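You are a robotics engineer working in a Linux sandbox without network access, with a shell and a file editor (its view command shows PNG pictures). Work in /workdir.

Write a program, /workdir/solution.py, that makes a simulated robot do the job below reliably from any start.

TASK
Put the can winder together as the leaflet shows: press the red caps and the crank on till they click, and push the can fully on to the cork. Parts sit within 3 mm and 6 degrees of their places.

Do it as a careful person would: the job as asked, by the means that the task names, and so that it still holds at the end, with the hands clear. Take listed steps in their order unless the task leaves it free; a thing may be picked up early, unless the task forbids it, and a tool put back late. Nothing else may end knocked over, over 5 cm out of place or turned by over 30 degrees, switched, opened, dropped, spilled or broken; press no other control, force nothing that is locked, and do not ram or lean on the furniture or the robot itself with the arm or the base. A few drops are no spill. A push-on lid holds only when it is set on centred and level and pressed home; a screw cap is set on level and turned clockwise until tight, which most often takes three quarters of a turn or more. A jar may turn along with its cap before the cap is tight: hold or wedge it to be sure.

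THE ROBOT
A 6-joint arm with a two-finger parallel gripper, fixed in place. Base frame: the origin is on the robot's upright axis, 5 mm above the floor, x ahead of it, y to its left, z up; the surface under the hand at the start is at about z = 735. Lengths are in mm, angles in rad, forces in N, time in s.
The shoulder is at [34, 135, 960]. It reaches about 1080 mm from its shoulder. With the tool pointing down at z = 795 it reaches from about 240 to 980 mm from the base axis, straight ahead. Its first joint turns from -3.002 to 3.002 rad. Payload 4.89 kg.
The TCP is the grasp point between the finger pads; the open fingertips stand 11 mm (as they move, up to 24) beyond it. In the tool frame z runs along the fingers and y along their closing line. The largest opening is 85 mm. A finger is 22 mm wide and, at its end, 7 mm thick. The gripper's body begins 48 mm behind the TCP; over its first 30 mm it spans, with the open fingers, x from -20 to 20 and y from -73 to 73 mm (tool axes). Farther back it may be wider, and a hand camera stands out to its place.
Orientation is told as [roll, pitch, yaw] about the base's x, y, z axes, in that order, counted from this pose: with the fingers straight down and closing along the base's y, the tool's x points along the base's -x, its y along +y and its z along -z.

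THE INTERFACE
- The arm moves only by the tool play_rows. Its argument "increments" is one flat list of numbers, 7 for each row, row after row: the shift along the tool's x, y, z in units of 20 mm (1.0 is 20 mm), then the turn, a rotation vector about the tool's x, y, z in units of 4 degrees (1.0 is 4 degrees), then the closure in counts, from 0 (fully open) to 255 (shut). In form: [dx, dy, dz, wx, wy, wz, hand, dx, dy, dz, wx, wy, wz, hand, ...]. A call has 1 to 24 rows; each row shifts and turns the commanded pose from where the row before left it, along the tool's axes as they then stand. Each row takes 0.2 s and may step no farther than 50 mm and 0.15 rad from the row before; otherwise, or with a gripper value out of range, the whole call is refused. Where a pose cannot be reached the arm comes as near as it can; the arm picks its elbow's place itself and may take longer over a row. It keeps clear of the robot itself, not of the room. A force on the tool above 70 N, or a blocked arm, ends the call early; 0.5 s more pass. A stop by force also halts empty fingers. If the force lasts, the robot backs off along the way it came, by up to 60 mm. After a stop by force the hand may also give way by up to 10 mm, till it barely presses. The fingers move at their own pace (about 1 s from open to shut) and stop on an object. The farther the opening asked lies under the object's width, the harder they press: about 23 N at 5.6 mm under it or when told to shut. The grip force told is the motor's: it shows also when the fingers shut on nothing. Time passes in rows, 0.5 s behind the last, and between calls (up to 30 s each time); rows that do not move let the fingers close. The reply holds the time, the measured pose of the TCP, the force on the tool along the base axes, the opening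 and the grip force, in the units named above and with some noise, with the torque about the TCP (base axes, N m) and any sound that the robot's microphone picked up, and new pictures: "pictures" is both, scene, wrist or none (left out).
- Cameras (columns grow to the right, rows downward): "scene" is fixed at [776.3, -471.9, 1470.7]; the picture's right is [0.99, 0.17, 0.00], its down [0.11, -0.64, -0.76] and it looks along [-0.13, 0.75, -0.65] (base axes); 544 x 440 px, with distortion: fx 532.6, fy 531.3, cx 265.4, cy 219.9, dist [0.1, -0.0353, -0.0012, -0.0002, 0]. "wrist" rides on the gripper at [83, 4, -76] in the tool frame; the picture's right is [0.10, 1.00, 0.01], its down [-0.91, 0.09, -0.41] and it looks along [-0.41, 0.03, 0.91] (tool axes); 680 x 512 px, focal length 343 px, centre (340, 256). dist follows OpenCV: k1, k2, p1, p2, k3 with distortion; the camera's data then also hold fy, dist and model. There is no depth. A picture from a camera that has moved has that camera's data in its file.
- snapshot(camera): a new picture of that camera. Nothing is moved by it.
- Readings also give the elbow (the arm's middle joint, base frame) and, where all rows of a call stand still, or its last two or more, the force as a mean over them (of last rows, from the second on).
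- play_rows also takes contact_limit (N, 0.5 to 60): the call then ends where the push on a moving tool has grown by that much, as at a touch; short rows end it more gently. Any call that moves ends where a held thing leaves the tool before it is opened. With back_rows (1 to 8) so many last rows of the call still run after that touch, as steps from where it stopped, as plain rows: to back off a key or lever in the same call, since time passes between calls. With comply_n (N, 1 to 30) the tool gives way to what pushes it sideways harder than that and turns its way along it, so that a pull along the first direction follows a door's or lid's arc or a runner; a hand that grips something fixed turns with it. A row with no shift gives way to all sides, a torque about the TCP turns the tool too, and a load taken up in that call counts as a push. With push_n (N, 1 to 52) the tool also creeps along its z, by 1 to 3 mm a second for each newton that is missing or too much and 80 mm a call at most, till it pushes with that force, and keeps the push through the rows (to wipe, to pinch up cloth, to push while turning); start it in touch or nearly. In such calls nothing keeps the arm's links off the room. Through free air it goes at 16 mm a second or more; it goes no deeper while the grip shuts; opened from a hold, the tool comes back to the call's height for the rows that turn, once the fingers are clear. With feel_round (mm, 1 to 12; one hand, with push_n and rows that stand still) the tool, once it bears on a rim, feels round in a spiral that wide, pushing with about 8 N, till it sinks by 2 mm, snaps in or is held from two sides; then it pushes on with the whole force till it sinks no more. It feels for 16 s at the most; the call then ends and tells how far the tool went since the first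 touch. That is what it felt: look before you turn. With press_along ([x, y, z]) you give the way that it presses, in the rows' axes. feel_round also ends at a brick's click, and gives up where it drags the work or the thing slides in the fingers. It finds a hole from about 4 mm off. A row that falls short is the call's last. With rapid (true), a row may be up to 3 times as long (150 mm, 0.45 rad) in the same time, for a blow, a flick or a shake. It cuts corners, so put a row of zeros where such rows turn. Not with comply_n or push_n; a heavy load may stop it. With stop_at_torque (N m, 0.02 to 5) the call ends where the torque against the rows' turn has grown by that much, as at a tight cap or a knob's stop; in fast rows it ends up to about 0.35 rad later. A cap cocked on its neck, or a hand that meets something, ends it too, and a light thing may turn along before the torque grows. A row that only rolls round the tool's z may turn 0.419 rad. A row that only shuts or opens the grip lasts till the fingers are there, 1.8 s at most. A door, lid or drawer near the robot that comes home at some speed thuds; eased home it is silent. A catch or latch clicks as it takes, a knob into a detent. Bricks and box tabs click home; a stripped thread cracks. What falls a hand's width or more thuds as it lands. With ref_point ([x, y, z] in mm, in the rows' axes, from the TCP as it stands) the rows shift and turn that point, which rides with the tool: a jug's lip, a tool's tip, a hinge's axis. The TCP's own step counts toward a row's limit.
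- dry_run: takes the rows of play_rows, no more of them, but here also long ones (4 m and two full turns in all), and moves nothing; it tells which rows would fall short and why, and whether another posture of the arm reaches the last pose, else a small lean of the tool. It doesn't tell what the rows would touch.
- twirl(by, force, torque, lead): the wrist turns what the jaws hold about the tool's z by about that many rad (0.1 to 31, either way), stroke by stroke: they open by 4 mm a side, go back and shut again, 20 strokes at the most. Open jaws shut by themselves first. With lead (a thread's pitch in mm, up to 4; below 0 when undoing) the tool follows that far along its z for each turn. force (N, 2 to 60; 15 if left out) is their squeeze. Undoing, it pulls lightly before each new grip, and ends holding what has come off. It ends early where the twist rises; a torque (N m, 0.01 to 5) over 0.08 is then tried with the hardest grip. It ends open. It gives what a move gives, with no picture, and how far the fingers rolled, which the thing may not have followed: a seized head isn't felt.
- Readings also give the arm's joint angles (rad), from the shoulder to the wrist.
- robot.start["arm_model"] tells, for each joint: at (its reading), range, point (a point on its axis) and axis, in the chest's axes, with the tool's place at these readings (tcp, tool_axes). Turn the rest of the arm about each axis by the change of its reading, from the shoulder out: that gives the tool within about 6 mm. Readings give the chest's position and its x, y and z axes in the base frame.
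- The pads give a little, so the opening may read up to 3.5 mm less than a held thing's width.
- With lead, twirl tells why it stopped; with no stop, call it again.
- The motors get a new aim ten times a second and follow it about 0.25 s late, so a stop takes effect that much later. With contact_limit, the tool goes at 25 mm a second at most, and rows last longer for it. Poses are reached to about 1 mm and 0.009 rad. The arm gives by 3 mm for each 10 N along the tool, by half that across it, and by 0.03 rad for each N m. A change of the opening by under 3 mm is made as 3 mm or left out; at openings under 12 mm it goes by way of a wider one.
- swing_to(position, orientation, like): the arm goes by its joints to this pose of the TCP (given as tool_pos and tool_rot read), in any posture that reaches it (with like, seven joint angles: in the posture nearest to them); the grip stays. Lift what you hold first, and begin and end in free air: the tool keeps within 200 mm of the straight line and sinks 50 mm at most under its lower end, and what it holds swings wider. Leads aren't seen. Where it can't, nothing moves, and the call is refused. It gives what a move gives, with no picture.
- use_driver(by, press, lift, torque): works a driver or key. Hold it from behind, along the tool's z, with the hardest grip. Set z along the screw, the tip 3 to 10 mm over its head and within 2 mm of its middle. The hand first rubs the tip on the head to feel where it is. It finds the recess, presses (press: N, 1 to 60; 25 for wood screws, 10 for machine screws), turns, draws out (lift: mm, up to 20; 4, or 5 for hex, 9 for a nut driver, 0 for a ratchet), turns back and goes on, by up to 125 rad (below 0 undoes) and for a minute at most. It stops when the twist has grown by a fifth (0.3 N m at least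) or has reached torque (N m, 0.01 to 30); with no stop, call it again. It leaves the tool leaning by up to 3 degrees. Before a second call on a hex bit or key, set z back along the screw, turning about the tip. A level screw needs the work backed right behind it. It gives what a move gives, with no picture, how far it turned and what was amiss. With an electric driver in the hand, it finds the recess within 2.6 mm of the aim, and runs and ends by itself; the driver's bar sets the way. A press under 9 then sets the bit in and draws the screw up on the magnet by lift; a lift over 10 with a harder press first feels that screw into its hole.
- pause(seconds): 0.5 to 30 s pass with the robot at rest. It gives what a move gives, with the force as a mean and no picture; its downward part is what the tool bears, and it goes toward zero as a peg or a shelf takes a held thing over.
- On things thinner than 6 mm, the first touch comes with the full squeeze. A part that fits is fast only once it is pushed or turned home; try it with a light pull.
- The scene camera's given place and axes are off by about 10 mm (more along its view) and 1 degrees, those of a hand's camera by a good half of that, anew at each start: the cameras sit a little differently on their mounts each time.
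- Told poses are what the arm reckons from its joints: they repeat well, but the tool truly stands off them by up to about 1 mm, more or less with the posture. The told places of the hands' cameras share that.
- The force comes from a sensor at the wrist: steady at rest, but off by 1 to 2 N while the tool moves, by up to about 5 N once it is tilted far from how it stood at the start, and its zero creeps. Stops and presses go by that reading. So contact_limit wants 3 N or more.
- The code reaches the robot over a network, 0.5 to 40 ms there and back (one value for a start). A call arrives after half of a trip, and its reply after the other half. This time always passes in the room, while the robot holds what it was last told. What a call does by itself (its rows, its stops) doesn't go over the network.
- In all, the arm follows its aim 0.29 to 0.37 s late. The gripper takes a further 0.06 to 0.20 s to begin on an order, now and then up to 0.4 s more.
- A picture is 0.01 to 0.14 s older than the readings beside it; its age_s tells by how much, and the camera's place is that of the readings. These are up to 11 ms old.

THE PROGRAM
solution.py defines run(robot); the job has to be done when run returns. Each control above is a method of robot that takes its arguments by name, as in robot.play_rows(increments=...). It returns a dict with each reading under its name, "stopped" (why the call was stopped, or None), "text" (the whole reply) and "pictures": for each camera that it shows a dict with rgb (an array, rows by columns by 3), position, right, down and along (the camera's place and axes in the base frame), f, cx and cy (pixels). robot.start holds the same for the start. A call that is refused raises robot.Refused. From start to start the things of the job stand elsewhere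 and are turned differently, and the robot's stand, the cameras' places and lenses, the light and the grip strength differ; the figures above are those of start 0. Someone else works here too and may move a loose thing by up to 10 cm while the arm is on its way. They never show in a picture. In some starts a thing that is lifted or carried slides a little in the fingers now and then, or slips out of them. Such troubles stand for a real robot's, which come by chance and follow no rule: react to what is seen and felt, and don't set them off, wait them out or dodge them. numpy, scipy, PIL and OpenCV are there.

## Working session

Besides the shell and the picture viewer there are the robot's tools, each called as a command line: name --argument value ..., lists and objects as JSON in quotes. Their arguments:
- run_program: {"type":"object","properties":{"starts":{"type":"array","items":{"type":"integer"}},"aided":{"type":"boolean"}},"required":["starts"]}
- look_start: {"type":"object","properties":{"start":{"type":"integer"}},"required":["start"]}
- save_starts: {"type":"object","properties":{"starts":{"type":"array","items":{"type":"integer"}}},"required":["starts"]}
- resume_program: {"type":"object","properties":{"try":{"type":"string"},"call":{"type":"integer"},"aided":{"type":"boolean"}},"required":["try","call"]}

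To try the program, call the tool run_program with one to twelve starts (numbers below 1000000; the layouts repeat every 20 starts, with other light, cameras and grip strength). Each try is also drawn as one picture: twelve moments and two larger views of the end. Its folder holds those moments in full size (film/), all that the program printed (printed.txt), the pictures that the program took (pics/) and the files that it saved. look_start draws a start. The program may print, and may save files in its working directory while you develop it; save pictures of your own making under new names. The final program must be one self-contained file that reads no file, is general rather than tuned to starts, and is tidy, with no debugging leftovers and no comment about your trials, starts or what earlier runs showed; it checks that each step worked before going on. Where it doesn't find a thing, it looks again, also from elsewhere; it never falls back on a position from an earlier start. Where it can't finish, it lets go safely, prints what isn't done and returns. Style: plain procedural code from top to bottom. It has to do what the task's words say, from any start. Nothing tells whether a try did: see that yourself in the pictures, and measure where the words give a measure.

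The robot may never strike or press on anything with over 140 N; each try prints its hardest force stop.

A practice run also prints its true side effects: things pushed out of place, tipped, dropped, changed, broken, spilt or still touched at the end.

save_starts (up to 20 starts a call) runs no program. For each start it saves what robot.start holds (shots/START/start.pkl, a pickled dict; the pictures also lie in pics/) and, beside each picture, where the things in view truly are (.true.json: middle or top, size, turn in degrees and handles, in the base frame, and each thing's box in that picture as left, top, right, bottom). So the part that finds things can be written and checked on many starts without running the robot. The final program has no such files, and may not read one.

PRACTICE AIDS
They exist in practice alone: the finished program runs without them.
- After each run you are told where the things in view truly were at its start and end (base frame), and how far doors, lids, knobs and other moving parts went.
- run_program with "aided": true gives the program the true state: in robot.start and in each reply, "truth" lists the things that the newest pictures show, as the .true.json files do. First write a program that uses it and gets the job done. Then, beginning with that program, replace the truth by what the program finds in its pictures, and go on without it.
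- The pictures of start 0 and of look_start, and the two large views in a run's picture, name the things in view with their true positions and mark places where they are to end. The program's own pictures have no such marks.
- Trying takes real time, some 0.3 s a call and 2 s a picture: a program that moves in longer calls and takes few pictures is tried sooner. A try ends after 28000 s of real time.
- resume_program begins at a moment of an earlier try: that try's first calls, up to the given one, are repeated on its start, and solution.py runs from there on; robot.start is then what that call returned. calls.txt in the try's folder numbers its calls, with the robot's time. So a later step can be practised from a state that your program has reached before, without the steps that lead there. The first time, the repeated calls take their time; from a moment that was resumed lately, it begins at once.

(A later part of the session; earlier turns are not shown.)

```bash
cd /workdir && cat src/40_fit.py src/50_arm.py
```

```text
# ---------------------------------------------------------------- fitting shapes to pictures
# A view is a picture with its camera's pose. A body is a pair (shape, 4x4 matrix with the scale in it).


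def project(view, points):
    """Pixels of points that are given in the camera's frame."""
    return points[..., :2] / np.maximum(points[..., 2:], 1) * view["f"] + view["centre"]


def pixels(view, points):
    return project(view, apply(inverse(view["camera"]), points))


def sample(image, uv):
    uv = uv.astype(np.float32)
    return cv2.remap(image, uv[..., 0], uv[..., 1], cv2.INTER_LINEAR, borderMode=cv2.BORDER_REPLICATE)


def in_sight(view, uv):
    """Which pixels are in the picture and not behind the hand."""
    height, width = view["clear"].shape
    u, v = np.clip(uv[..., 0], 0, width - 1), np.clip(uv[..., 1], 0, height - 1)
    return view["clear"][v.round().astype(int), u.round().astype(int)]


def hidden(shape, eye, points, grow):
    """Which points lie behind the shape as seen from the eye, all in the shape's frame."""
    behind = np.zeros(len(points), bool)
    sight, middle = points - eye, shape["middle"] - eye
    nearest = sight * np.clip(sight @ middle / (sight ** 2).sum(1), 0, 1)[:, None]
    near = ((nearest - middle) ** 2).sum(1) < (shape["radius"] + abs(grow)) ** 2
    for planes in shape["planes"] if near.any() else ():
        start = planes[:, :3] @ eye + planes[:, 3] - grow
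        rate = sight[near] @ planes[:, :3].T
        rate[abs(rate) < 1e-9] = 1e-9
        crossing = -start / rate
        enters = np.where(rate < 0, crossing, 0).max(1, initial=0)
        leaves = np.where(rate > 0, crossing, 1).min(1, initial=1)
        behind[near] |= enters < leaves
    return behind


def visible_edges(shape, to_camera, view, others, anywhere=False):
    """Indices of the shape's edge points that the view shows, and which of them are on the outline."""
    eye = np.linalg.inv(to_camera)[:3, 3]
    sight = eye - shape["points"]
    first, second = (sight * shape["first"]).sum(1) > 0, (sight * shape["second"]).sum(1) > 0
    seen = apply(to_camera, shape["points"])
    drawn = ((first != second) | (shape["sharp"] & first)) & (seen[:, 2] > 15)
    drawn &= abs((unit(sight) * shape["tangents"]).sum(1)) < 0.97
    chosen = np.flatnonzero(drawn & (anywhere | in_sight(view, project(view, seen))))
    chosen = chosen[~hidden(shape, eye, shape["points"][chosen], -0.1)]
    for other, placed in others:
        to_other = np.linalg.inv(placed) @ view["camera"]
        chosen = chosen[~hidden(other, to_other[:3, 3], apply(to_other, seen[chosen] * 0.985), 0.5)]
    return chosen, (first != second)[chosen]


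def find_edges(view, uv, normal, reach):
    """Offset along each normal to the likeliest colour edge, and that edge's strength."""
    steps = np.arange(-np.ceil(reach) - 2, np.ceil(reach) + 3)
    along = normal[:, None, ::-1] * [-1, 1]
    line = uv[:, None] + steps[None, :, None] * normal[:, None]
    profile = sum(sample(view["tones"], line + k * along) for k in (-2.4, -1.2, 0, 1.2, 2.4)) / 5
    slope = np.linalg.norm(profile[:, 2:] - profile[:, :-2], axis=2)
    left, middle, right = slope[:, :-2], slope[:, 1:-1], slope[:, 2:]
    merit = (middle >= left) * (middle > right) * middle / (middle + 25) * np.exp(-(steps[2:-2] / reach) ** 2)
    best = np.arange(len(uv)), merit.argmax(1)
    left, middle, right = left[best], middle[best], right[best]
    fraction = np.clip(0.5 * (right - left) / np.maximum(2 * middle - left - right, 1e-6), -0.5, 0.5)
    return steps[2:-2][best[1]] + fraction, middle * (merit[best] > 0)


def match_edges(shape, to_camera, view, others, reach):
    chosen, outline = visible_edges(shape, to_camera, view, others)
    if len(chosen) < 5:
        return None
    points = shape["points"][chosen]
    uv = project(view, apply(to_camera, points))
    ahead = project(view, apply(to_camera, points + shape["tangents"][chosen] * 0.5))
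    normal = unit(ahead - uv)[:, ::-1] * [-1, 1]
    offset, strength = find_edges(view, uv, normal, reach)
    return dict(view=view, points=points, normal=normal, found=uv + normal * offset[:, None], offset=offset,
                clarity=strength ** 2 / (strength ** 2 + 8 ** 2), outline=outline,
                weights=shape["weights"][chosen])


def refine(shape, views, placing, spread, reaches, others=()):
    """Finds the parameters x for which placing(x, view) lays the shape's edges on those of the pictures.

    x is expected near zero, within spread. Also gives the share of the edges that are matched."""
    spread = np.asarray(spread, float)
    x = np.zeros(len(spread))
    for reach in reaches:
        matches = [match_edges(shape, placing(x, view), view, others, reach) for view in views]
        matches = [m for m in matches if m]
        if not matches:
            return x, 0.0

        def misses(x):
            gaps = [project(m["view"], apply(placing(x, m["view"]), m["points"])) - m["found"] for m in matches]
            return (np.vstack(gaps) * normal).sum(1)

        normal, clarity, outline, weights = (np.concatenate([m[key] for m in matches])
                                             for key in ("normal", "clarity", "outline", "weights"))
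        miss = misses(x)
        J = np.array([(misses(x + step) - miss) / 1e-5 for step in np.eye(len(x)) * 1e-5]).T
        for width in (reach, reach / 2, reach / 4, reach / 4):
            w = 0.2 * weights * clarity / (1 + (miss / width) ** 2) ** 2
            step = -np.linalg.solve(J.T @ (J * w[:, None]) + np.diag(spread ** -2), J.T @ (w * miss) + x / spread ** 2)
            x, miss = x + step, miss + J @ step
    counts = weights * np.where(outline, 1, 0.3)
    return x, (counts * clarity * np.exp(-(miss / 1.2) ** 2)).sum() / (counts.sum() + 2)


def nudged(T, x, about):
    """T shifted by x[:3] and turned by x[3:6] about a point."""
    return pose(about + x[:3]) @ turn(x[3:6]) @ pose(-about) @ T


def scaling(factor):
    return np.diag([factor, factor, factor, 1.0])


def fit_pose(shape, T, views, spread, reaches=(6, 4, 2.5, 2), others=(), axes=np.eye(4)):
    """The pose near T that fits the views best, and how well. The spread holds along and about the given axes."""
    middle, frame = apply(T, shape["middle"]), np.kron(np.eye(2), axes[:3, :3])
    x, quality = refine(shape, views, lambda x, view: inverse(view["camera"]) @ nudged(T, frame @ x, middle),
                        spread, reaches, others)
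    return nudged(T, frame @ x, middle), quality


def edge_maps(view, shrink):
    """For eight directions, how clearly an edge runs through or near each pixel of the shrunken picture."""
    if ("edges", shrink) not in view:
        small = cv2.resize(view["tones"], None, fx=1 / shrink, fy=1 / shrink, interpolation=cv2.INTER_AREA)
        du, dv = (cv2.Sobel(small, -1, *order, scale=0.25) for order in ((1, 0), (0, 1)))
        uu, vv, uv = (du * du).sum(2), (dv * dv).sum(2), (du * dv).sum(2)
        direction, clarity = 0.5 * np.arctan2(2 * uv, uu - vv), (uu + vv) / (uu + vv + 22 ** 2)
        maps = [clarity * np.cos(direction - k * np.pi / 8) ** 10 for k in range(8)]
        maps = [cv2.GaussianBlur(cv2.dilate(m, np.ones((3, 3))), (0, 0), 1.0) for m in maps]
        view["edges", shrink] = np.array(maps, np.float16)
    return view["edges", shrink]


def rate_shifts(shape, T, shifts, views, others=(), tint=None):
    """For each shift of the pose T, how well the shape's edges, and its colour if given, agree with the views."""
    total, weight = np.zeros(len(shifts)), np.full(len(shifts), 10.0)
    for view in views:
        to_camera = inverse(view["camera"]) @ T
        chosen, outline = visible_edges(shape, to_camera, view, others, anywhere=True)
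        if len(chosen) < 5:
            continue
        length = np.cumsum(shape["weights"][chosen] * np.where(outline, 1, 0.5))
        picks = np.searchsorted(length, np.linspace(0, length[-1], 60, endpoint=False))
        chosen, outline = chosen[picks], outline[picks]
        points = apply(to_camera, shape["points"][chosen])
        along, outward = (project(view, points + 0.2 * v[chosen] @ to_camera[:3, :3].T) - project(view, points)
                          for v in (shape["tangents"], shape["first"] + shape["second"]))
        normal = unit(along)[:, ::-1] * [-1, 1]
        normal *= np.where((normal * outward).sum(1) < 0, -1, 1)[:, None]
        uv = project(view, points + (shifts @ view["camera"][:3, :3])[:, None])
        shrink = int(2 ** np.clip(np.round(np.log2(1.3 * view["f"] / points[:, 2].mean())), 0, 2))
        maps = edge_maps(view, shrink)
        u, v = np.clip((uv + 0.5) // shrink, 0, np.array(maps.shape[:0:-1]) - 1).astype(int).transpose(2, 0, 1)
        merit = maps[np.round(heading(normal.T) * 8 / np.pi).astype(int) % 8, v, u].astype(float)
        if tint is not None:
            within, without = (sample(tint(view), uv + side * 3 * shrink * normal) for side in (-1, 1))
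            merit = merit * (0.3 + 0.7 * within) + 0.5 * (within - outline * without)
        seen = in_sight(view, uv)
        total, weight = total + (merit * seen).sum(1), weight + seen.sum(1)
    return total / weight


def best_placings(shape, poses, radius, views, others=(), tint=None, keep=1, axes=np.eye(4)):
    """Slides each pose over a disc in the x-y plane of the axes; gives the best few outcomes."""
    shifts = grid(*[np.arange(-radius, radius + 1, 4)] * 2).reshape(-1, 3)
    shifts = shifts[np.linalg.norm(shifts, axis=1) <= radius + 2] @ axes[:3, :3].T
    outcomes = []
    for T in poses:
        merit = rate_shifts(shape, T, shifts, views, others, tint)
        outcomes.append((merit.max(), shifted(T, shifts[merit.argmax()])))
    return [T for _, T in sorted(outcomes, key=lambda outcome: -outcome[0])[:keep]]


# ---------------------------------------------------------------- the arm and what is in its way

TOOL_DOWN = pose(axes=np.diag([-1.0, 1.0, -1.0]))
FULL_OPENING = 85


def arm_sizes(start):
    model = start["arm_model"]
    points, axes = np.array(model["point"]), np.array(model["axis"])
    across = axes[1]
    links = [np.linalg.norm(np.cross(points[b] - points[a], across)) for a, b in ((1, 3), (3, 4))]
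    return SimpleNamespace(origin=points[0] + start["chest position"], length=sum(links),
                           offset=(points[5] - points[0]) @ across, wrist=abs((points[6] - points[5]) @ axes[5]),
                           tool=(np.array(model["tcp"]) - points[5]) @ axes[6], roll=model["range"][6][1])


def arm_posture(job, position, pointing):
    """How far the arm is stretched for a tool that points this way, and the direction of its last link."""
    arm = job.arm
    wrist = position - arm.tool * pointing - arm.origin
    swing = heading(wrist) - np.arcsin(min(1, arm.offset / np.hypot(*wrist[:2])))
    across = np.array([-np.sin(swing), np.cos(swing), 0])
    link = unit(np.cross(pointing, across))
    return np.linalg.norm(wrist - arm.wrist * link - arm.offset * across), link


def wrist_roll(job, T):
    link = arm_posture(job, T[:3, 3], T[:3, 2])[1]
    return np.arctan2(T[:3, 1] @ link, -T[:3, 0] @ link)


def spare_reach(job, T):
    return job.arm.length - arm_posture(job, T[:3, 3], T[:3, 2])[0]


def reachable(job, T):
    return 12 < spare_reach(job, T) < 0.72 * job.arm.length and abs(wrist_roll(job, T)) < job.arm.roll - 0.15


def drawn_in(job, T):
    """The pose, moved toward the robot if it is beyond reach."""
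    inward = unit((job.arm.origin - T[:3, 3]) * [1, 1, 0])
    for _ in range(3):
        T = shifted(T, inward * max(0, 10 - spare_reach(job, T)))
    return T


def straight_path(job, start, end, step=45):
    """Poses, one for each row, from start to end; the wrist turns the way that keeps it inside its range."""
    rolls = wrist_roll(job, start), wrist_roll(job, end)
    count = 1
    while True:
        path = [start]
        for t in np.arange(1, count) / count:
            between = start * (1 - t) + end * t
            position, pointing, roll = between[:3, 3], unit(between[:3, 2]), np.interp(t, (0, 1), rolls)
            link = arm_posture(job, position, pointing)[1]
            x = -np.cos(roll) * link - np.sin(roll) * np.cross(pointing, link)
            path.append(drawn_in(job, pose(position, np.c_[x, np.cross(pointing, x), pointing])))
        path.append(end)
        steps = [inverse(a) @ b for a, b in zip(path, path[1:])]
        excess = max(max(np.linalg.norm(s[:3, 3]) / step, np.linalg.norm(rotvec_of(s)) / 0.14) for s in steps)
        if excess <= 1 or count > 150:
            return path[1:]
        count = max(count + 1, int(count * excess))


def fingertip(opening):
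    """How far the fingertips stand beyond the TCP; they swing forward as they close."""
    return min(24, np.sqrt(57.2 ** 2 - (opening / 2 - 5) ** 2) - 32.2)


def hand_boxes(opening):
    """The hand as boxes (lowest corner, highest corner) in the tool's frame, the fingers first."""
    tip, gap = fingertip(opening), opening / 2
    boxes = []
    for half, inner, outer, back, front in ((11, gap, gap + 8, tip - 7, tip), (11, gap, gap + 15, tip - 38, tip - 7),
                                            (19, gap, gap + 23, tip - 50, tip - 38),
                                            (20, gap - 15, gap + 32, -80, min(tip - 50, -35))):
        boxes += [[(-half, inner, back), (half, outer, front)], [(-half, -outer, back), (half, -inner, front)]]
    boxes += [[(-20, -64, -105), (20, 64, -48)], [(-42, -42, -200), (42, 42, -76)],
              [(-66, -22, -120), (-30, 22, -55)], [(55, -27, -125), (116, 27, -62)],
              [(-65, -65, -310), (65, 65, -185)]]
    return np.array(boxes, float)


def box_corners(boxes):
    picks = np.array(list(itertools.product((0, 1), repeat=3)))
    return boxes[:, picks, np.arange(3)]


def bodies(job, but=()):
    """Shape and pose of all things whose place is known."""
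    return [(thing.shape, thing.pose) for thing in job.things
            if thing.pose is not None and thing is not job.held and not any(thing is other for other in but)]


def obstacles(job, but=()):
    return np.vstack([np.zeros((0, 3))] + [apply(T, shape["skin"]) for shape, T in bodies(job, but)])


def clearance(T, boxes, points):
    """Least distance, up to 40 mm, between the points and the boxes that ride with the pose T."""
    local = apply(inverse(T), points)
    least = 40.0
    local = local[((local > boxes[:, 0].min(0) - least) & (local < boxes[:, 1].max(0) + least)).all(1)]
    for low, high in boxes:
        beyond = np.maximum(low - local, local - high).clip(0)
        least = np.sqrt((beyond ** 2).sum(1).min(initial=least ** 2))
    return least


def ground_height(job, points, rim=0):
    """Height of the work board or else of the table under the points."""
    local = apply(inverse(job.board), points)
    on_board = (abs(local[..., :2]) < job.shapes["board"]["high"][:2] + rim).all(-1)
    return job.board[2, 3] - np.where(on_board, 0, BOARD_THICKNESS * job.scale)


def ground_clearance(job, T, boxes):
    corners = apply(T, box_corners(boxes))
    return (corners[..., 2] - ground_height(job, corners, rim=3)).min()


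def read(job, reply):
    job.reply = reply
    job.tool = pose(reply["tool_pos"], Rotation.from_euler("xyz", reply["tool_rot"]).as_matrix()) @ TOOL_DOWN


def play(job, path, rest=0, pictures=None, **options):
    """Runs the tool along a path and lets it rest for some rows. Tells whether it went all the way."""
    poses = [job.tool] + path + [(path or [job.tool])[-1]] * rest
    steps = [inverse(a) @ b for a, b in zip(poses, poses[1:])]
    rows = np.array([[*step[:3, 3] / 20, *rotvec_of(step) / (4 * DEG), job.closure] for step in steps])
    for first in range(0, len(rows), 24):
        if pictures and first + 24 >= len(rows):
            options["pictures"] = pictures
        read(job, job.robot.play_rows(increments=rows[first:first + 24].ravel().tolist(), **options))
        if job.reply["stopped"]:
            return False
    return True


def move(job, target, step=45, **options):
    return play(job, straight_path(job, job.tool, target, step), **options)


def settle(job, target):
    """Moves to a nearby pose and takes out what error is left."""
    for _ in range(4):
        error = inverse(job.tool) @ target
        if np.linalg.norm(error[:3, 3]) < 0.25 and np.linalg.norm(rotvec_of(error)) < 0.003:
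            break
        if not move(job, target, step=15, rest=1):
            return False
    return True


def route(job, start, end, height):
    """A path that goes up to a height, across and down."""
    corners = [start] + [drawn_in(job, shifted(T, Z * max(0, height - T[2, 3]))) for T in (start, end)] + [end]
    return [T for a, b in zip(corners, corners[1:]) if not np.allclose(a, b, atol=1e-3) for T in straight_path(job, a, b)]


def moving_boxes(job, opening):
    """The hand and what it holds."""
    boxes = hand_boxes(opening)
    if job.held is None:
        return [(np.eye(4), boxes)]
    return [(np.eye(4), boxes), (job.hold, np.array([[s.min(0), s.max(0)] for s in job.held.shape["solids"]]))]


def plan_route(job, start, end, opening):
    """The lowest route that keeps clear of things, or else the one that keeps clearest."""
    points, movers = obstacles(job), moving_boxes(job, opening)

    def room(T):
        return min(min(clearance(T @ offset, boxes, points), ground_clearance(job, T @ offset, boxes))
                   for offset, boxes in movers)

    ends = [(T, room(T) - 1) for T in (start, end)]
    trials = []
    for height in max(start[2, 3], end[2, 3]) + np.arange(0, 260, 20):
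        path = route(job, start, end, height)
        shortfall = 0
        for a, b in zip([start] + path, path):
            for T in straight_path(job, a, b, step=20):
                wanted = min([22] + [least + 0.5 * np.linalg.norm((T - E)[:2, 3]) + 50 * abs(T - E)[:3, :3].max()
                                     for E, least in ends])
                shortfall = max(shortfall, wanted - room(T))
        if shortfall == 0:
            return path
        trials.append((shortfall, height, path))
    return min(trials)[2]


def travel(job, target, **options):
    opening = max(job.reply["grip_width"], FULL_OPENING * (1 - job.closure / 255))
    return play(job, plan_route(job, job.tool, target, opening), rest=1, **options)
```

```bash
cd /workdir && cat src/60_views.py src/65_find.py src/70_survey.py dev/x_collect.py dev/env.py dev/build.sh dev/t_find.py
```

```text
# ---------------------------------------------------------------- looking


def make_view(picture):
    axes = Rotation.from_matrix(np.array([picture["right"], picture["down"], picture["along"]]).T).as_matrix()
    rgb, f, centre = picture["rgb"], picture["f"], np.array([picture["cx"], picture["cy"]]) - 0.5
    if picture.get("dist") is not None:
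        lens = np.array([[f, 0, centre[0]], [0, picture["fy"], centre[1]], [0, 0, 1]])
        plain = np.array([[f, 0, centre[0]], [0, f, centre[1]], [0, 0, 1]])
        rgb = cv2.undistort(rgb, lens, np.asarray(picture["dist"], float), None, plain)
    clear = np.zeros(rgb.shape[:2], bool)
    clear[5:-5, 5:-5] = True
    told = pose(picture["position"], axes)
    return dict(told=told, camera=told, f=f, centre=centre, clear=clear,
                tones=cv2.GaussianBlur(rgb.astype(np.float32), (0, 0), 0.7))


def correct_view(job, view, margin=3):
    """Applies the camera's calibration to a hand view and blanks out the fingers."""
    view["camera"] = view["told"] @ job.camera_error
    clear = np.zeros(view["clear"].shape, np.uint8)
    clear[5:-5, 5:-5] = 1
    for corners in box_corners(hand_boxes(view["opening"])[:8] + [[-margin], [margin]]):
        cv2.fillConvexPoly(clear, cv2.convexHull(pixels(view, apply(view["tool"], corners)).astype(np.int32)), 0)
    view["clear"] = clear > 0
    return view


def hand_view(job):
    """What the hand camera sees now."""
    if "wrist" not in (job.reply.get("pictures") or {}):
        play(job, [], rest=1, pictures="wrist")
    view = make_view(job.reply["pictures"]["wrist"])
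    view.update(tool=job.tool, opening=job.reply["grip_width"])
    return correct_view(job, view)


def aimed_at(job, target, distance, bearing, dip):
    """The tool pose from which the hand camera looks at the target along a bearing, dipped below the level."""
    sight = job.mount[:3, :3] @ unit(Z - 0.15 * Y)
    T = turn(Z * bearing) @ turn(Y * (dip - np.arctan2(sight[2], -sight[0]))) @ TOOL_DOWN
    return shifted(T, target - apply(T, job.mount[:3, 3] + sight * distance))


def viewpoint(job, target, distance, bearing, dip, lowest=15, subject=None):
    """A free, reachable pose with an open line of sight to the target, as like the one asked for as may be."""
    points = obstacles(job)
    changes = itertools.product((0, 30, 60, 110), np.arange(-165, 181, 15), np.arange(-40, 21, 10))
    for farther, swung, dipped in sorted(changes, key=lambda c: (c[0] / 40) ** 2 + (c[1] / 30) ** 2 + (c[2] / 12) ** 2):
        if not 20 * DEG <= dip + dipped * DEG <= 90 * DEG:
            continue
        T = aimed_at(job, target, distance + farther, bearing + swung * DEG, dip + dipped * DEG)
        boxes = hand_boxes(FULL_OPENING)
        if not (reachable(job, T) and inside_room(job, T) and ground_clearance(job, T, boxes) > lowest):
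            continue
        line = np.array([(T @ job.mount)[:3, 3], target])
        lines = [(shape, apply(inverse(placed), line)) for shape, placed in bodies(job, but=[subject])]
        if subject is not None and any(hidden(shape, eye, aim[None], 3)[0] for shape, (eye, aim) in lines):
            continue
        if clearance(T, boxes, points) > 15:
            return T
    return None


def inside_room(job, T):
    """Whether the wrist stays over the work place, off the walls beside and behind it."""
    x, y, _ = apply(inverse(job.board) @ T, (0, 0, -job.arm.tool))
    return x > -500 and y < 270


def look_at(job, target, distance, bearing, dip, **limits):
    """A list with one view of the target, or an empty one. The bearing is counted from the board's x axis."""
    T = viewpoint(job, target, distance, bearing * DEG + heading(job.board[:3, 0]), dip * DEG, **limits)
    if T is None:
        return []
    travel(job, T, pictures="wrist")
    return [hand_view(job)]


# ---------------------------------------------------------------- finding the parts

SURE, PLAUSIBLE = 0.62, 0.42


def ramp(values, low, high):
    return np.clip((values - low) / (high - low), 0, 1)


def hues(tones):
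    """Redness, yellowness and lightness, on scales that shading hardly shifts the first two along."""
    red, green, blue = np.moveaxis(np.log(tones + 8), -1, 0)
    return np.array([red - green, green - blue, green])


def tint_of(job, kind, view):
    """How much each pixel looks like a part of this kind, from 0 to 1."""
    if ("tint", kind) in view:
        return view["tint", kind]
    colour = hues(cv2.GaussianBlur(view["tones"], (0, 0), 1))
    red, yellow, light = colour - job.board_hues[:, None, None]
    fine = np.log(view["tones"][..., 1] + 8)
    grain = cv2.medianBlur(cv2.blur(abs(fine - cv2.medianBlur(fine, 5)), (5, 5)), 5)
    grain /= np.median(grain) + 0.001
    warm = ramp(red, 0.15, 0.27) * ramp(red, 0.85, 0.7)
    off_table = np.linalg.norm((colour - job.table_hues[:, None, None]) * [[[1]], [[1]], [[0.25]]], axis=0)
    steel = ramp(red, 0.04, 0.1) * ramp(red, 0.4, 0.3) * ramp(yellow, 0.5, 0.38) * ramp(off_table, 0.04, 0.1)
    if kind == "cap":
        tint = ramp(red, 0.6, 0.8)
    elif kind == "guide":
        tint = ramp(yellow - red, 0.35, 0.55) * ramp(red, 0.1, 0)
    elif kind == "crank":
        black = ramp(red, 0.04, 0.1) * ramp(red, 0.35, 0.27) * ramp(light, 0.5, 0.2)
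        tint = np.maximum(ramp(yellow - 0.5 * red, 0.45, 0.7) * ramp(red, 0, 0.1), 0.6 * black)
    elif kind == "post":
        tint = warm * ramp(job.table_hues[2] - colour[2], 0.1, 0.5)
    elif kind == "can":
        tint = steel
    else:
        tint = warm * (0.3 + 0.7 * ramp(grain, 1.2, 2.5))
        if kind == "spindle":
            tint = np.maximum(tint, 0.6 * steel)
    view["tint", kind] = tint.astype(np.float32)
    return view["tint", kind]


def surface_height(job, points):
    """Height of what a loose thing would lie on at these points: the base, the board or the table."""
    on_base = (abs(apply(inverse(job.base.pose), points)[..., :2]) < job.base.shape["high"][:2]).all(-1)
    return ground_height(job, points) + on_base * SLAB_TOP * job.scale


def uprighted(T, up, about):
    """T tipped about a point so that its direction `up` points straight up."""
    now = T[:3, :3] @ unit(np.array(up, float))
    axis = np.cross(now, Z) if now[2] > -0.9999 else X
    return nudged(T, np.r_[0, 0, 0, unit(axis) * angle_between(now, Z)], about)


def resting_pose(job, part, up, yaw=0.0):
    """The part at rest on the plane z = 0, its marker over the origin."""
    T = turn(Z * yaw) @ uprighted(np.eye(4), up, np.zeros(3))
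    x, y, _ = apply(T, np.array(KINDS[part.kind]["marker"]) * job.scale)
    return shifted(T, (-x, -y, -apply(T, part.shape["corners"])[:, 2].min()))


def turnings(job, part, up):
    """All the ways round that the part can rest with that side up."""
    kind = KINDS[part.kind]
    span = 2 * np.pi / (kind["order"] if abs(unit(np.array(up)) @ kind["axis"]) > 0.999 else 1)
    radius = np.hypot(*apply(resting_pose(job, part, up), part.shape["corners"])[:, :2].T).max()
    return [resting_pose(job, part, up, yaw) for yaw in np.arange(0, span, 7 / radius)]


def likely_spots(job, part, up, views, near, radius):
    """Spots on the surface over which the views agree on seeing the part's colour, the likeliest first."""
    cells = apply(job.board, grid(np.arange(-600, 680, 6), np.arange(-420, 380, 6)))
    cells[..., 2] = surface_height(job, cells)
    marker = apply(resting_pose(job, part, up), np.array(KINDS[part.kind]["marker"]) * job.scale)
    votes, counts = 0, 0.7
    for view in views:
        free = np.ones(view["clear"].shape, np.float32)
        for shape, T in bodies(job, but=[part, job.base, job.work_board]):
            for corners in shape["solids"]:
                if apply(inverse(view["camera"]) @ T, corners)[:, 2].min() > 10:
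                    cv2.fillConvexPoly(free, cv2.convexHull(pixels(view, apply(T, corners)).astype(np.int32)), 0)
        uv = pixels(view, cells + marker)
        seen = in_sight(view, uv) * sample(free, uv)
        votes, counts = votes + seen * sample(tint_of(job, part.kind, view), uv), counts + seen
    votes = (votes / counts).astype(np.float32)
    votes = cv2.GaussianBlur(votes, (0, 0), 1.5) - 0.8 * cv2.GaussianBlur(votes, (0, 0), 7)
    peaks = (votes == cv2.dilate(votes, np.ones((7, 7)))) & (votes > 0.08)
    if near is not None:
        peaks &= np.linalg.norm((cells - near)[..., :2], axis=2) < radius
    return cells[peaks][np.argsort(-votes[peaks])]


def overlaps(job, part, T):
    """Whether the part at this pose would be inside another thing."""
    points = apply(T, part.shape["middle"] + 0.8 * (part.shape["skin"] - part.shape["middle"]))
    return any(np.any([outside(planes, apply(inverse(placed), points)) < 0 for planes in shape["planes"]], 0).mean() > 0.2
               for shape, placed in bodies(job, but=[part]))


def colour_share(job, part, T, views):
    """How much of the part, if it were at this pose, would have the right colour."""
    points = apply(T, part.shape["skin"][::4])
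    values = []
    for view in views:
        uv = pixels(view, points)
        values.extend(sample(tint_of(job, part.kind, view), uv[None])[0][in_sight(view, uv)])
    return np.sum(values) / (len(values) + 1)


def fit_loose(job, part, T, views):
    """Fits a loose part near the pose T. Gives how well it fits, and the pose."""
    others = bodies(job, but=[part, job.work_board])
    T, _ = fit_pose(part.shape, T, views, (8, 8, 4, 0.1, 0.1, 0.2), (7, 5, 4), others)
    T, quality = fit_pose(part.shape, T, views, (4, 4, 3, 0.1, 0.1, 0.1), (4, 3, 2), others)
    if overlaps(job, part, T):
        return 0.0, T
    return quality * ramp(colour_share(job, part, T, views), -0.1, 0.35), T


def settled(job, part, quality, T, views):
    """Decides which way round a found part is, and levels its pose if it lies flat."""
    shape, kind = part.shape, KINDS[part.kind]
    flips = [T @ nudged(np.eye(4), np.r_[0, 0, 0, np.roll(kind["axis"], 1) * np.pi], shape["middle"])]
    quality, T = max([(quality, T)] + [fit_loose(job, part, F, views) for F in flips], key=lambda fit: fit[0])
    if part.kind == "spool" and T[2, 2] < 0:
        T = T @ nudged(np.eye(4), np.r_[0, 0, 0, X * np.pi], shape["middle"])
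    if kind["order"] > 2:
        side = np.roll(kind["axis"], 2 if kind["axis"] is X else 1)
        upward = T[2, :3]
        T = T @ turn(kind["axis"] * np.arctan2(upward @ np.cross(kind["axis"], side), upward @ side))
    up = max((X, Y, Z, -X, -Y, -Z), key=lambda axis: T[2, :3] @ axis)
    if angle_between(T[2, :3], up) < (2 if part.kind == "spindle" else 5) * DEG:
        T, _ = fit_pose(shape, uprighted(T, up, apply(T, shape["middle"])), views, (3, 3, 3, 1e-4, 1e-4, 0.05),
                        (3, 2), bodies(job, but=[part, job.work_board]))
    return quality, T


def search(job, part, views, near=None, radius=0, depth=4):
    """Seeks a loose part in the views, anywhere or about a place. Gives how sure the find is, and the pose."""
    found = [(0.0, None)]
    if part.pose is not None:
        found.append(fit_loose(job, part, part.pose, views))
    cradle = {"spindle": SPINDLE_CRADLE, "can": np.add(CAN_CRADLE, (-36, 0, 0))}.get(part.kind)
    trials = [] if cradle is None else [[job.board @ pose(np.array(cradle) * job.scale)]]
    spots = [(rank + order, spot, up) for order, up in enumerate(KINDS[part.kind]["ups"])
             for rank, spot in enumerate(likely_spots(job, part, up, views, near, radius)[:depth])
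             ] if found[-1][0] < SURE else []
    trials += [[shifted(T, spot) for T in turnings(job, part, up)] for _, spot, up in sorted(spots, key=lambda s: s[0])]
    others = bodies(job, but=[part, job.work_board])
    for poses in trials:
        if max(quality for quality, _ in found) >= SURE:
            break
        middle = apply(poses[0], part.shape["middle"])
        showing = sorted((view for view in views if in_sight(view, pixels(view, middle))),
                         key=lambda view: np.linalg.norm(view["camera"][:3, 3] - middle))
        placings = best_placings(part.shape, poses, 20, showing[:4], others,
                                 lambda view: tint_of(job, part.kind, view), keep=3)
        found += [fit_loose(job, part, T, showing[:6]) for T in placings]
    quality, T = max(found, key=lambda fit: fit[0])
    DEBUG('search', part.kind, np.round([f[0] for f in found[1:]], 2))
    return settled(job, part, quality, T, views) if quality > PLAUSIBLE else (quality, None)


# ---------------------------------------------------------------- finding the work place

TABLE_HEIGHT_GUESS = 738


def rough_board(job, views):
    """Rough pose of the work board: the long dark blue patch on the table, its y axis away from the robot."""
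    cell = 10
    cells = grid(np.arange(-700, 1400, cell), np.arange(-1300, 1300, cell)) + Z * (TABLE_HEIGHT_GUESS + BOARD_THICKNESS)
    votes, counts = 0, 0
    for view in views:
        red, green, blue = np.log(view["tones"] + 8).transpose(2, 0, 1)
        uv = pixels(view, cells)
        seen = in_sight(view, uv)
        blueness = sample(blue + 0.5 * green - 1.7 * red, uv)
        dull, deep = np.percentile(blueness[seen], (40, 97))
        votes, counts = votes + seen * (np.clip((blueness - dull) / (deep - dull), 0, 1) - 0.3), counts + seen
    votes = (votes / np.maximum(counts, 1)).astype(np.float32)
    offsets = grid(*[np.arange(-480, 481, cell)] * 2)
    half = job.shapes["board"]["high"][:2]
    trials = []
    for yaw in np.arange(0, 180, 2) * DEG:
        local = apply(turn(-Z * yaw), offsets)[..., :2]
        stencil = 2.0 * (abs(local) < half).all(2) - (abs(local) < half + 50).all(2)
        stencil[(abs(local) < job.shapes["base"]["high"][:2]).all(2)] = -1
        match = cv2.filter2D(votes, -1, stencil, borderType=cv2.BORDER_CONSTANT)
        trials.append((match.max(), pose(cells.reshape(-1, 3)[match.argmax()]) @ turn(Z * yaw)))
    board = max(trials, key=lambda trial: trial[0])[1]
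    return board if board[:3, 1] @ board[:3, 3] > 0 else board @ turn(Z * np.pi)


def make_thing(job, kind, T=None):
    thing = SimpleNamespace(kind=kind, shape=job.shapes[kind], pose=T, mounted=False)
    job.things.append(thing)
    return thing


SURVEY = (  # aim on the board, distance, bearing and dip in degrees
    ((10, 10, 30), 430, 90, 65), ((-300, 0, 0), 400, 135, 65), ((-300, 0, 0), 380, 80, 75),
    ((10, 10, 30), 270, 10, 50), ((10, 10, 30), 215, 90, 80), ((10, 10, 30), 270, 90, 40),
    ((10, 10, 30), 270, 170, 50), ((250, -20, 0), 420, 90, 70), ((330, 0, 0), 420, 20, 70))


def survey_views(job):
    views = []
    for aim, distance, bearing, dip in SURVEY:
        views += look_at(job, apply(job.board, aim), distance, bearing, dip, lowest=135)
    return views


def calibrate(job, views):
    """Finds the base's pose, the kit's scale and the error in the hand camera's told pose, all from the base."""
    shape = kit_shapes(1)["base"]
    guess, radius, turns, sightings = job.board @ pose(BASE_ON_BOARD), 100, np.arange(-10, 11, 2), []
    for view in views:
        if in_sight(view, pixels(view, apply(guess, job.shapes["base"]["points"]))).mean() < 0.35:
            continue
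        poses = [guess @ pose(Z * lift) @ turn(Z * a * DEG) for a in turns for lift in (-20, -10, 0, 10, 20)]
        T, quality = max((fit_pose(job.shapes["base"], T, [view], (20, 20, 20, 0.02, 0.02, 0.05), (8, 6, 4, 3, 2))
                          for T in best_placings(job.shapes["base"], poses, radius, [view], keep=3)),
                         key=lambda fit: fit[1])
        DEBUG("sighting", quality, T[:3, 3], heading(T[:3, 0]) / DEG)
        if quality > 0.65:
            sightings.append((view, pixels(view, apply(T, shape["corners"][:8] * job.scale))))
            if len(sightings) == 1:
                guess, radius, turns = pose(T[:3, 3]) @ turn(Z * heading(T[:3, 0])), 60, (-1.5, 0, 1.5)
    if len(sightings) < 4:
        return None
    spread = np.array([50, 50, 50, 0.0005, 0.0005, 0.1, 0.05, 8, 8, 8, 0.015, 0.015, 0.015])

    def placing(x, view):
        camera = view["told"] @ pose(x[7:10]) @ turn(x[10:])
        return inverse(camera) @ nudged(guess, x, guess[:3, 3]) @ scaling(job.scale + x[6])

    def misses(x):
        gaps = [project(view, apply(placing(x, view), shape["corners"][:8])) - uv for view, uv in sightings]
        return np.r_[np.ravel(gaps), x / spread]

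    rough = least_squares(misses, np.zeros(13), loss="soft_l1", x_scale=spread).x
    x, quality = refine(shape, views, lambda x, view: placing(rough + x, view), spread, (4, 3, 2, 2))
    x += rough
    if quality < 0.6:
        return None
    job.scale, job.camera_error = job.scale + x[6], pose(x[7:10]) @ turn(x[10:])
    job.shapes, job.mount = kit_shapes(job.scale), job.mount @ job.camera_error
    base = nudged(guess, x, guess[:3, 3])
    DEBUG('calibrate', len(sightings), quality, x[6:10], x[10:] / DEG)
    return pose(base[:3, 3]) @ turn(Z * heading(base[:3, 0]))


def hues_at(views, points):
    samples = []
    for view in views:
        uv = pixels(view, points)
        samples.extend(sample(view["tones"], uv)[in_sight(view, uv)])
    return np.median(hues(np.array(samples)), axis=1)


def map_fixtures(job, base, views):
    """Enters the base, the board with its cradles and the leaflet, and notes the colours of board and table."""
    job.things = []
    job.base = make_thing(job, "base", base)
    job.board, _ = fit_pose(job.shapes["board"], base @ pose(-np.array(BASE_ON_BOARD) * job.scale), views,
                            (20, 20, 0.01, 1e-5, 1e-5, 0.03), (12, 8, 4, 2), bodies(job))
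    make_thing(job, "cradles", job.board)
    shape = job.shapes["leaflet"]
    behind = job.board @ pose((0, job.shapes["board"]["high"][1] + 20, -BOARD_THICKNESS * job.scale))
    T = best_placings(shape, [behind @ turn(Z * a * DEG) for a in range(-6, 7)], 90, views, bodies(job))[0]
    T, q = fit_pose(shape, T, views, (9, 9, 2, 0.01, 0.001, 0.02), others=bodies(job))
    DEBUG('leaflet', q, (inverse(behind) @ T)[:3, 3])
    make_thing(job, "leaflet", T)
    job.work_board = make_thing(job, "board", job.board)
    job.board_hues = hues_at(views, apply(job.board, grid(np.r_[-350:-140:10, 160:350:10], np.arange(-120, 121, 10))))
    job.table_hues = hues_at(views, apply(job.board, grid(np.arange(-450, 451, 20), np.arange(-250, -160, 20))))


def run(robot):
    import pickle
    job=SimpleNamespace(robot=robot,arm=arm_sizes(robot.start),scale=0.965,shapes=kit_shapes(0.965),camera_error=np.eye(4),closure=0,things=[],held=None)
    read(job,robot.start)
    first=hand_view(job); job.mount=inverse(job.tool)@first['camera']
    job.board=rough_board(job,[make_view(robot.start['pictures']['scene']),correct_view(job,first,10)])
    for x in(-90,90): make_thing(job,'leaflet',job.board@pose((x,120,-9)))
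    views=survey_views(job)
    for v in views: v['tones']=v['tones'].astype(np.float16)
    pickle.dump(dict(views=views,board=job.board,mount=job.mount,arm=vars(job.arm),truth=robot.start['truth'],truth2=job.reply['truth']),open('survey.pkl','wb'))
    print(len(views))
import glob,json,pickle,sys,time,os
os.environ["OPENBLAS_NUM_THREADS"]="1"
for _f in sorted(glob.glob('/workdir/src/*.py')): exec(compile(open(_f).read(),_f,'exec'))
sys.path.insert(0,'/workdir/dev'); from mont import mont
np.set_printoptions(suppress=True,linewidth=200,precision=2)
cv2.setNumThreads(1)
def true_base(s):
    for k in (s%20,s%20+20):
        for c in('scene','wrist'):
            for t in json.load(open(f'/workdir/shots/{k}/pics/000_{c}.true.json'))['things']:
                if t['name']=='winder base': return pose([*t['centre'][:2],t['foot_top_z'][0]])@turn(Z*t['yaw']*DEG),t['size'][0]/240
    return None,None
def draw(v,items,r=None,size=375,others=(),text=None,full=False):
    U=[]
    for shape,T in items:
        M=inverse(v['camera'])@T
        ch,o=visible_edges(shape,M,v,others); U.append(project(v,apply(M,shape['points'][ch])))
    uv=np.vstack(U)
    box=pixels(v,apply(items[0][1],items[0][0]['corners']))
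    c=(box.min(0)+box.max(0))/2; r=r or min(340,np.ptp(box,axis=0).max()/2+12); h=size
    if full: c=v['centre']; r=340; h=size*512//680
    k=size/2/r
    A=np.array([[-k,0,size/2+k*c[0]],[0,-k,h/2+k*c[1]]])
    im=cv2.warpAffine((255*(v['tones'][...,::-1]/255)**0.8).astype(np.uint8),A,(size,h),flags=cv2.INTER_CUBIC)
    for p in uv@A[:,:2].T+A[:,2]: cv2.circle(im,tuple((p*16).round().astype(int)),10,(0,255,0),-1,cv2.LINE_AA,4)
    if text: cv2.putText(im,text,(3,14),0,0.5,(0,255,255),1)
    return im
def DEBUG(*a): 
    if os.environ.get('V'): print(*[round(float(x),3) if isinstance(x,(float,np.floating)) else x for x in a])
def SHOW(*a,**k): pass
SURVEYS=sorted(glob.glob('/workdir/runs/*/survey.pkl'),key=lambda f:int(f.split('start')[1].split('/')[0]))
def load_survey(f):
    D=pickle.load(open(f,'rb'))
    job=SimpleNamespace(arm=SimpleNamespace(**D['arm']),scale=0.965,shapes=kit_shapes(0.965),camera_error=np.eye(4),closure=0,things=[],held=None,board=D['board'],mount=D['mount'])
    for v in D['views']: v['tones']=v['tones'].astype(np.float32); correct_view(job,v,8)
    g=lambda T:T['things'] if isinstance(T,dict) else T
    T=list(g(D['truth']))
    T+=[t for t in g(D['truth2']) if not any(u['name']==t['name'] for u in T)]
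    return int(f.split('start')[1].split('/')[0]),job,D['views'],T
def pmap(fn,items):
    import multiprocessing as mp
    with mp.Pool(2) as p: return p.map(fn,items,1)
KIND={'slotted post':'post','winder spindle':'spindle','edged can':'can','twine spool':'spool','green twine guide':'guide','red post cap':'cap','crank':'crank'}
def load_cal(f):
    s,job,views,T=load_survey(f)
    job.scale,job.camera_error,job.mount,B=pickle.load(open(f'/workdir/cache/cal{s}.pkl','rb'))
    job.shapes=kit_shapes(job.scale); job.board=B@pose(-np.array(BASE_ON_BOARD)*job.scale)
    for v in views: correct_view(job,v)
    return s,job,views,T,B
#!/bin/bash
# build.sh [extra files]: solution.py = src/* + extras
cd /workdir; cat src/*.py "$@" > solution.py; python3 -m py_compile solution.py
from env import *
def one(f):
    s,job,views,T,B=load_cal(f); t0=time.time(); out=[]
    map_fixtures(job,B,views)
    for k in ('spindle','can','guide','cap','cap','crank','spool','post','post'):
        p=make_thing(job,k); q,p.pose=search(job,p,views)
        if p.pose is None: out.append(f'{k} MISS {q:.2f}'); continue
        m=apply(p.pose,p.shape['middle']); e=min(np.linalg.norm(m-t['centre']) for t in T if KIND.get(t['name'])==k)
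        L=inverse(job.board)@p.pose
        x=''
        if k=='can' and L[0,0]>0 or k=='cap' and L[2,2]<0.8 or k=='post' and L[2,2]<-.5 or e>3: x='!!!'
        if k=='cap' and L[2,2]<0.999: x+='t%.0f'%(np.arccos(L[2,2])/DEG)
        if k in('can',) and os.environ.get('W'): x+=str((L[:3,3]/job.scale).round())
        out.append(f'{k[:3]} {q:.2f} {e:.1f}{x}')
    pickle.dump([(t.kind,t.pose) for t in job.things],open(f'/workdir/cache/things{s}.pkl','wb'))
    return f'{s} '+'|'.join(out)+f' {time.time()-t0:.0f}s'
S=[f for f in SURVEYS if len(sys.argv)==1 or f.split('start')[1].split('/')[0] in sys.argv[1:]]
print('\n'.join(pmap(one,S)))
```

View /workdir/start0/pics/000_scene.png

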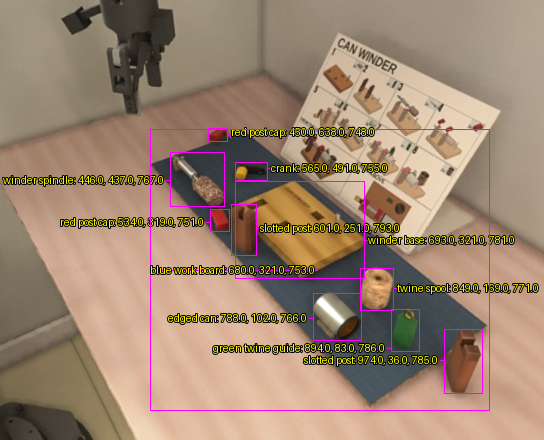

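View /workdir/start0/pics/000_wrist.png

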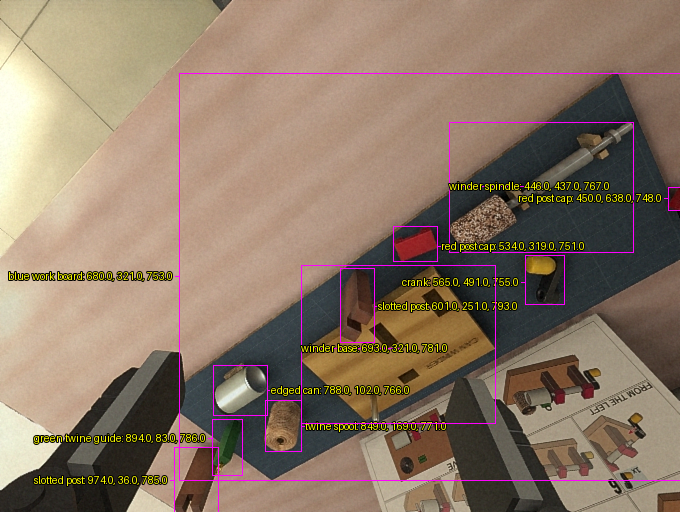

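```bash
cd /workdir && ls runs view pics cache | head -150; ls runs/004_start13 runs/004_start13/pics; cat dev/mont.py
```

```text
cache:
cal0.pkl
cal1.pkl
cal10.pkl
cal11.pkl
cal12.pkl
cal13.pkl
cal14.pkl
cal15.pkl
cal16.pkl
cal17.pkl
cal18.pkl
cal19.pkl
cal2.pkl
cal23.pkl
cal27.pkl
cal3.pkl
cal32.pkl
cal38.pkl
cal4.pkl
cal5.pkl
cal6.pkl
cal7.pkl
cal8.pkl
cal9.pkl
things0.pkl
things1.pkl
things10.pkl
things11.pkl
things12.pkl
things13.pkl
things14.pkl
things15.pkl
things16.pkl
things17.pkl
things18.pkl
things19.pkl
things2.pkl
things23.pkl
things27.pkl
things3.pkl
things32.pkl
things38.pkl
things4.pkl
things5.pkl
things6.pkl
things7.pkl
things8.pkl
things9.pkl

pics:

runs:
002_start1
003_start0
004_start13
006_start0
006_start1
006_start10
006_start11
006_start2
006_start3
006_start4
006_start5
006_start6
006_start7
006_start8
006_start9
007_start12
007_start13
007_start14
007_start15
007_start16
007_start17
007_start18
007_start19
007_start23
007_start27
007_start32
007_start38

view:
a.png
b.png
runs/004_start13:
calls.txt
film
film.png
pics
printed.txt
solution.py
views.pkl

runs/004_start13/pics:
000_scene.json
000_scene.png
000_wrist.json
000_wrist.png
001_wrist.json
001_wrist.png
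002_wrist.json
002_wrist.png
003_wrist.json
003_wrist.png
005_wrist.json
005_wrist.png
006_wrist.json
006_wrist.png
008_wrist.json
008_wrist.png
011_wrist.json
011_wrist.png
012_wrist.json
012_wrist.png
013_wrist.json
013_wrist.png
015_wrist.json
015_wrist.png
017_wrist.json
017_wrist.png
018_wrist.json
018_wrist.png
020_wrist.json
020_wrist.png
021_wrist.json
021_wrist.png
023_wrist.json
023_wrist.png
026_wrist.json
026_wrist.png
027_wrist.json
027_wrist.png
029_wrist.json
029_wrist.png
031_wrist.json
031_wrist.png
032_wrist.json
032_wrist.png
034_wrist.json
034_wrist.png
035_wrist.json
035_wrist.png
037_wrist.json
037_wrist.png
039_wrist.json
039_wrist.png
041_wrist.json
041_wrist.png
042_wrist.json
042_wrist.png
044_wrist.json
044_wrist.png
045_wrist.json
045_wrist.png
048_wrist.json
048_wrist.png
050_wrist.json
050_wrist.png
051_wrist.json
051_wrist.png
053_wrist.json
053_wrist.png
056_wrist.json
056_wrist.png
057_wrist.json
057_wrist.png
058_wrist.json
058_wrist.png
060_wrist.json
060_wrist.png
061_wrist.json
061_wrist.png
062_wrist.json
062_wrist.png
064_wrist.json
064_wrist.png
065_wrist.json
065_wrist.png
067_wrist.json
067_wrist.png
068_wrist.json
068_wrist.png
069_wrist.json
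069_wrist.png
071_wrist.json
071_wrist.png
072_wrist.json
072_wrist.png
073_wrist.json
073_wrist.png
import sys,cv2,numpy as np
def mont(ims,cols,out):
    h=max(i.shape[0] for i in ims); w=max(i.shape[1] for i in ims)
    rows=(len(ims)+cols-1)//cols
    M=np.zeros((rows*h,cols*w,3),np.uint8)
    for k,i in enumerate(ims):
        M[k//cols*h:k//cols*h+i.shape[0],k%cols*w:k%cols*w+i.shape[1]]=i
    cv2.imwrite(out,M)
def load(spec):
    # file[:x0,y0,x1,y1[,scale]] ; wrist pictures are shown turned by 180
    f,*c=spec.split(':'); im=cv2.imread(f)
    if 'wrist' in f: im=im[::-1,::-1].copy()
    if c:
        v=[float(x) for x in c[0].split(',')]; x0,y0,x1,y1=map(int,v[:4]); im=im[y0:y1,x0:x1]
        if len(v)>4: im=cv2.resize(im,None,fx=v[4],fy=v[4],interpolation=cv2.INTER_CUBIC if v[4]>1 else cv2.INTER_AREA)
    return im
if __name__=='__main__':
    mont([load(f) for f in sys.argv[3:]],int(sys.argv[2]),sys.argv[1])
```

```bash
cd /workdir && ls runs/002_start1/pics/*.png runs/003_start0/pics/*.png; python3 dev/mont.py view/a.png 6 $(for f in runs/002_start1/pics/*wrist.png runs/003_start0/pics/*wrist.png; do echo $f:0,0,680,512,0.3; done)
```

```text
runs/002_start1/pics/000_scene.png
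runs/002_start1/pics/000_wrist.png
runs/003_start0/pics/000_scene.png
runs/003_start0/pics/000_wrist.png
runs/003_start0/pics/001_scene.png
runs/003_start0/pics/001_wrist.png
runs/003_start0/pics/002_wrist.png
runs/003_start0/pics/003_wrist.png
runs/003_start0/pics/004_wrist.png
runs/003_start0/pics/005_wrist.png
runs/003_start0/pics/007_wrist.png
runs/003_start0/pics/008_wrist.png
runs/003_start0/pics/009_wrist.png
runs/003_start0/pics/011_wrist.png
runs/003_start0/pics/012_wrist.png
runs/003_start0/pics/014_wrist.png
runs/003_start0/pics/015_wrist.png
runs/003_start0/pics/016_wrist.png
runs/003_start0/pics/018_wrist.png
runs/003_start0/pics/019_wrist.png
runs/003_start0/pics/020_wrist.png
runs/003_start0/pics/021_wrist.png
runs/003_start0/pics/023_wrist.png
runs/003_start0/pics/024_wrist.png
runs/003_start0/pics/025_wrist.png
runs/003_start0/pics/026_wrist.png
runs/003_start0/pics/028_wrist.png
runs/003_start0/pics/029_wrist.png
runs/003_start0/pics/030_wrist.png
runs/003_start0/pics/031_wrist.png
runs/003_start0/pics/033_wrist.png
runs/003_start0/pics/034_wrist.png
runs/003_start0/pics/035_wrist.png
runs/003_start0/pics/036_wrist.png
runs/003_start0/pics/038_wrist.png
runs/003_start0/pics/039_wrist.png
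runs/003_start0/pics/040_wrist.png
```

View /workdir/view/a.png

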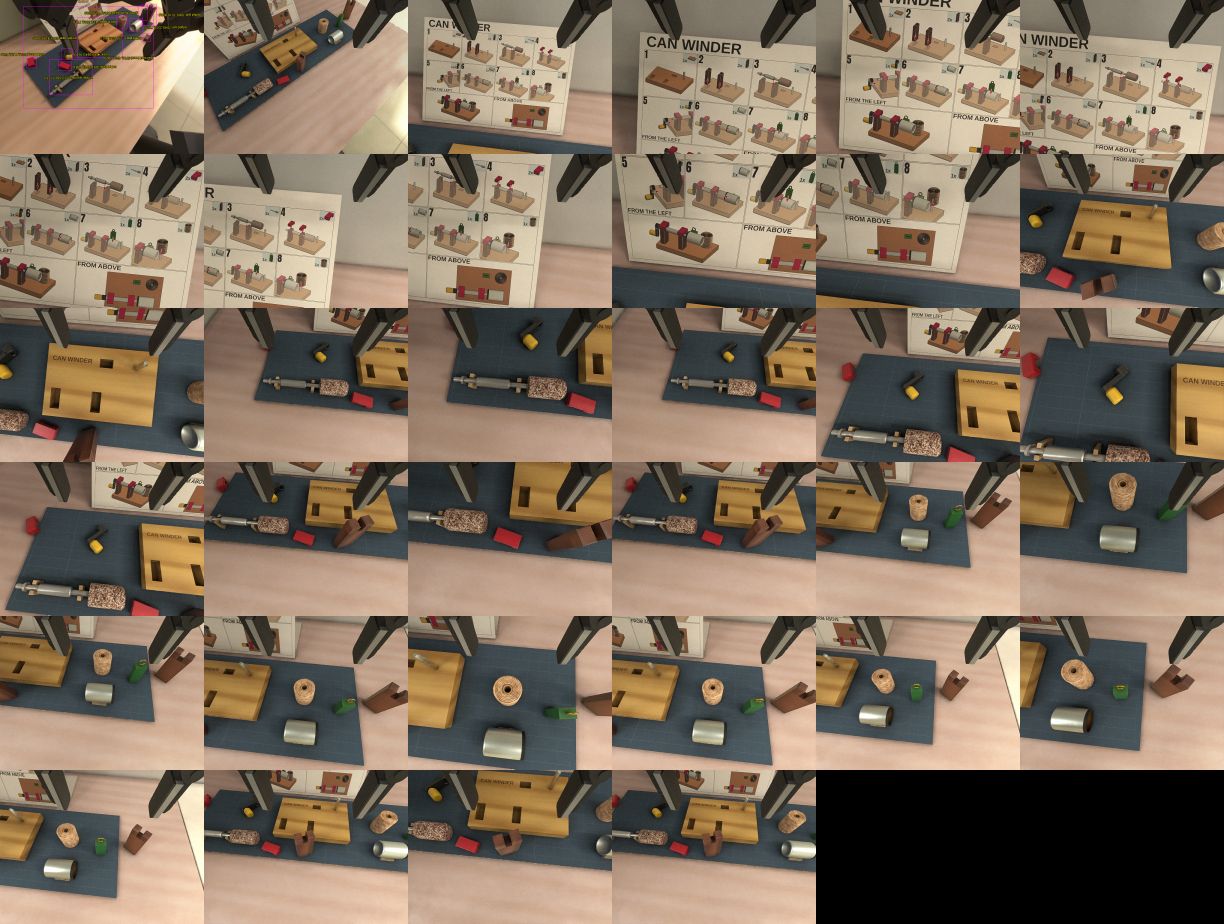

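```bash
cd /workdir && python3 dev/mont.py view/a.png 2 runs/003_start0/pics/004_wrist.png:0,150,680,512,1.2 runs/003_start0/pics/011_wrist.png:0,50,680,412,1.2  runs/003_start0/pics/012_wrist.png:0,50,680,412,1.2 runs/003_start0/pics/008_wrist.png:0,150,680,512,1.2
```

```text
(no output)
```

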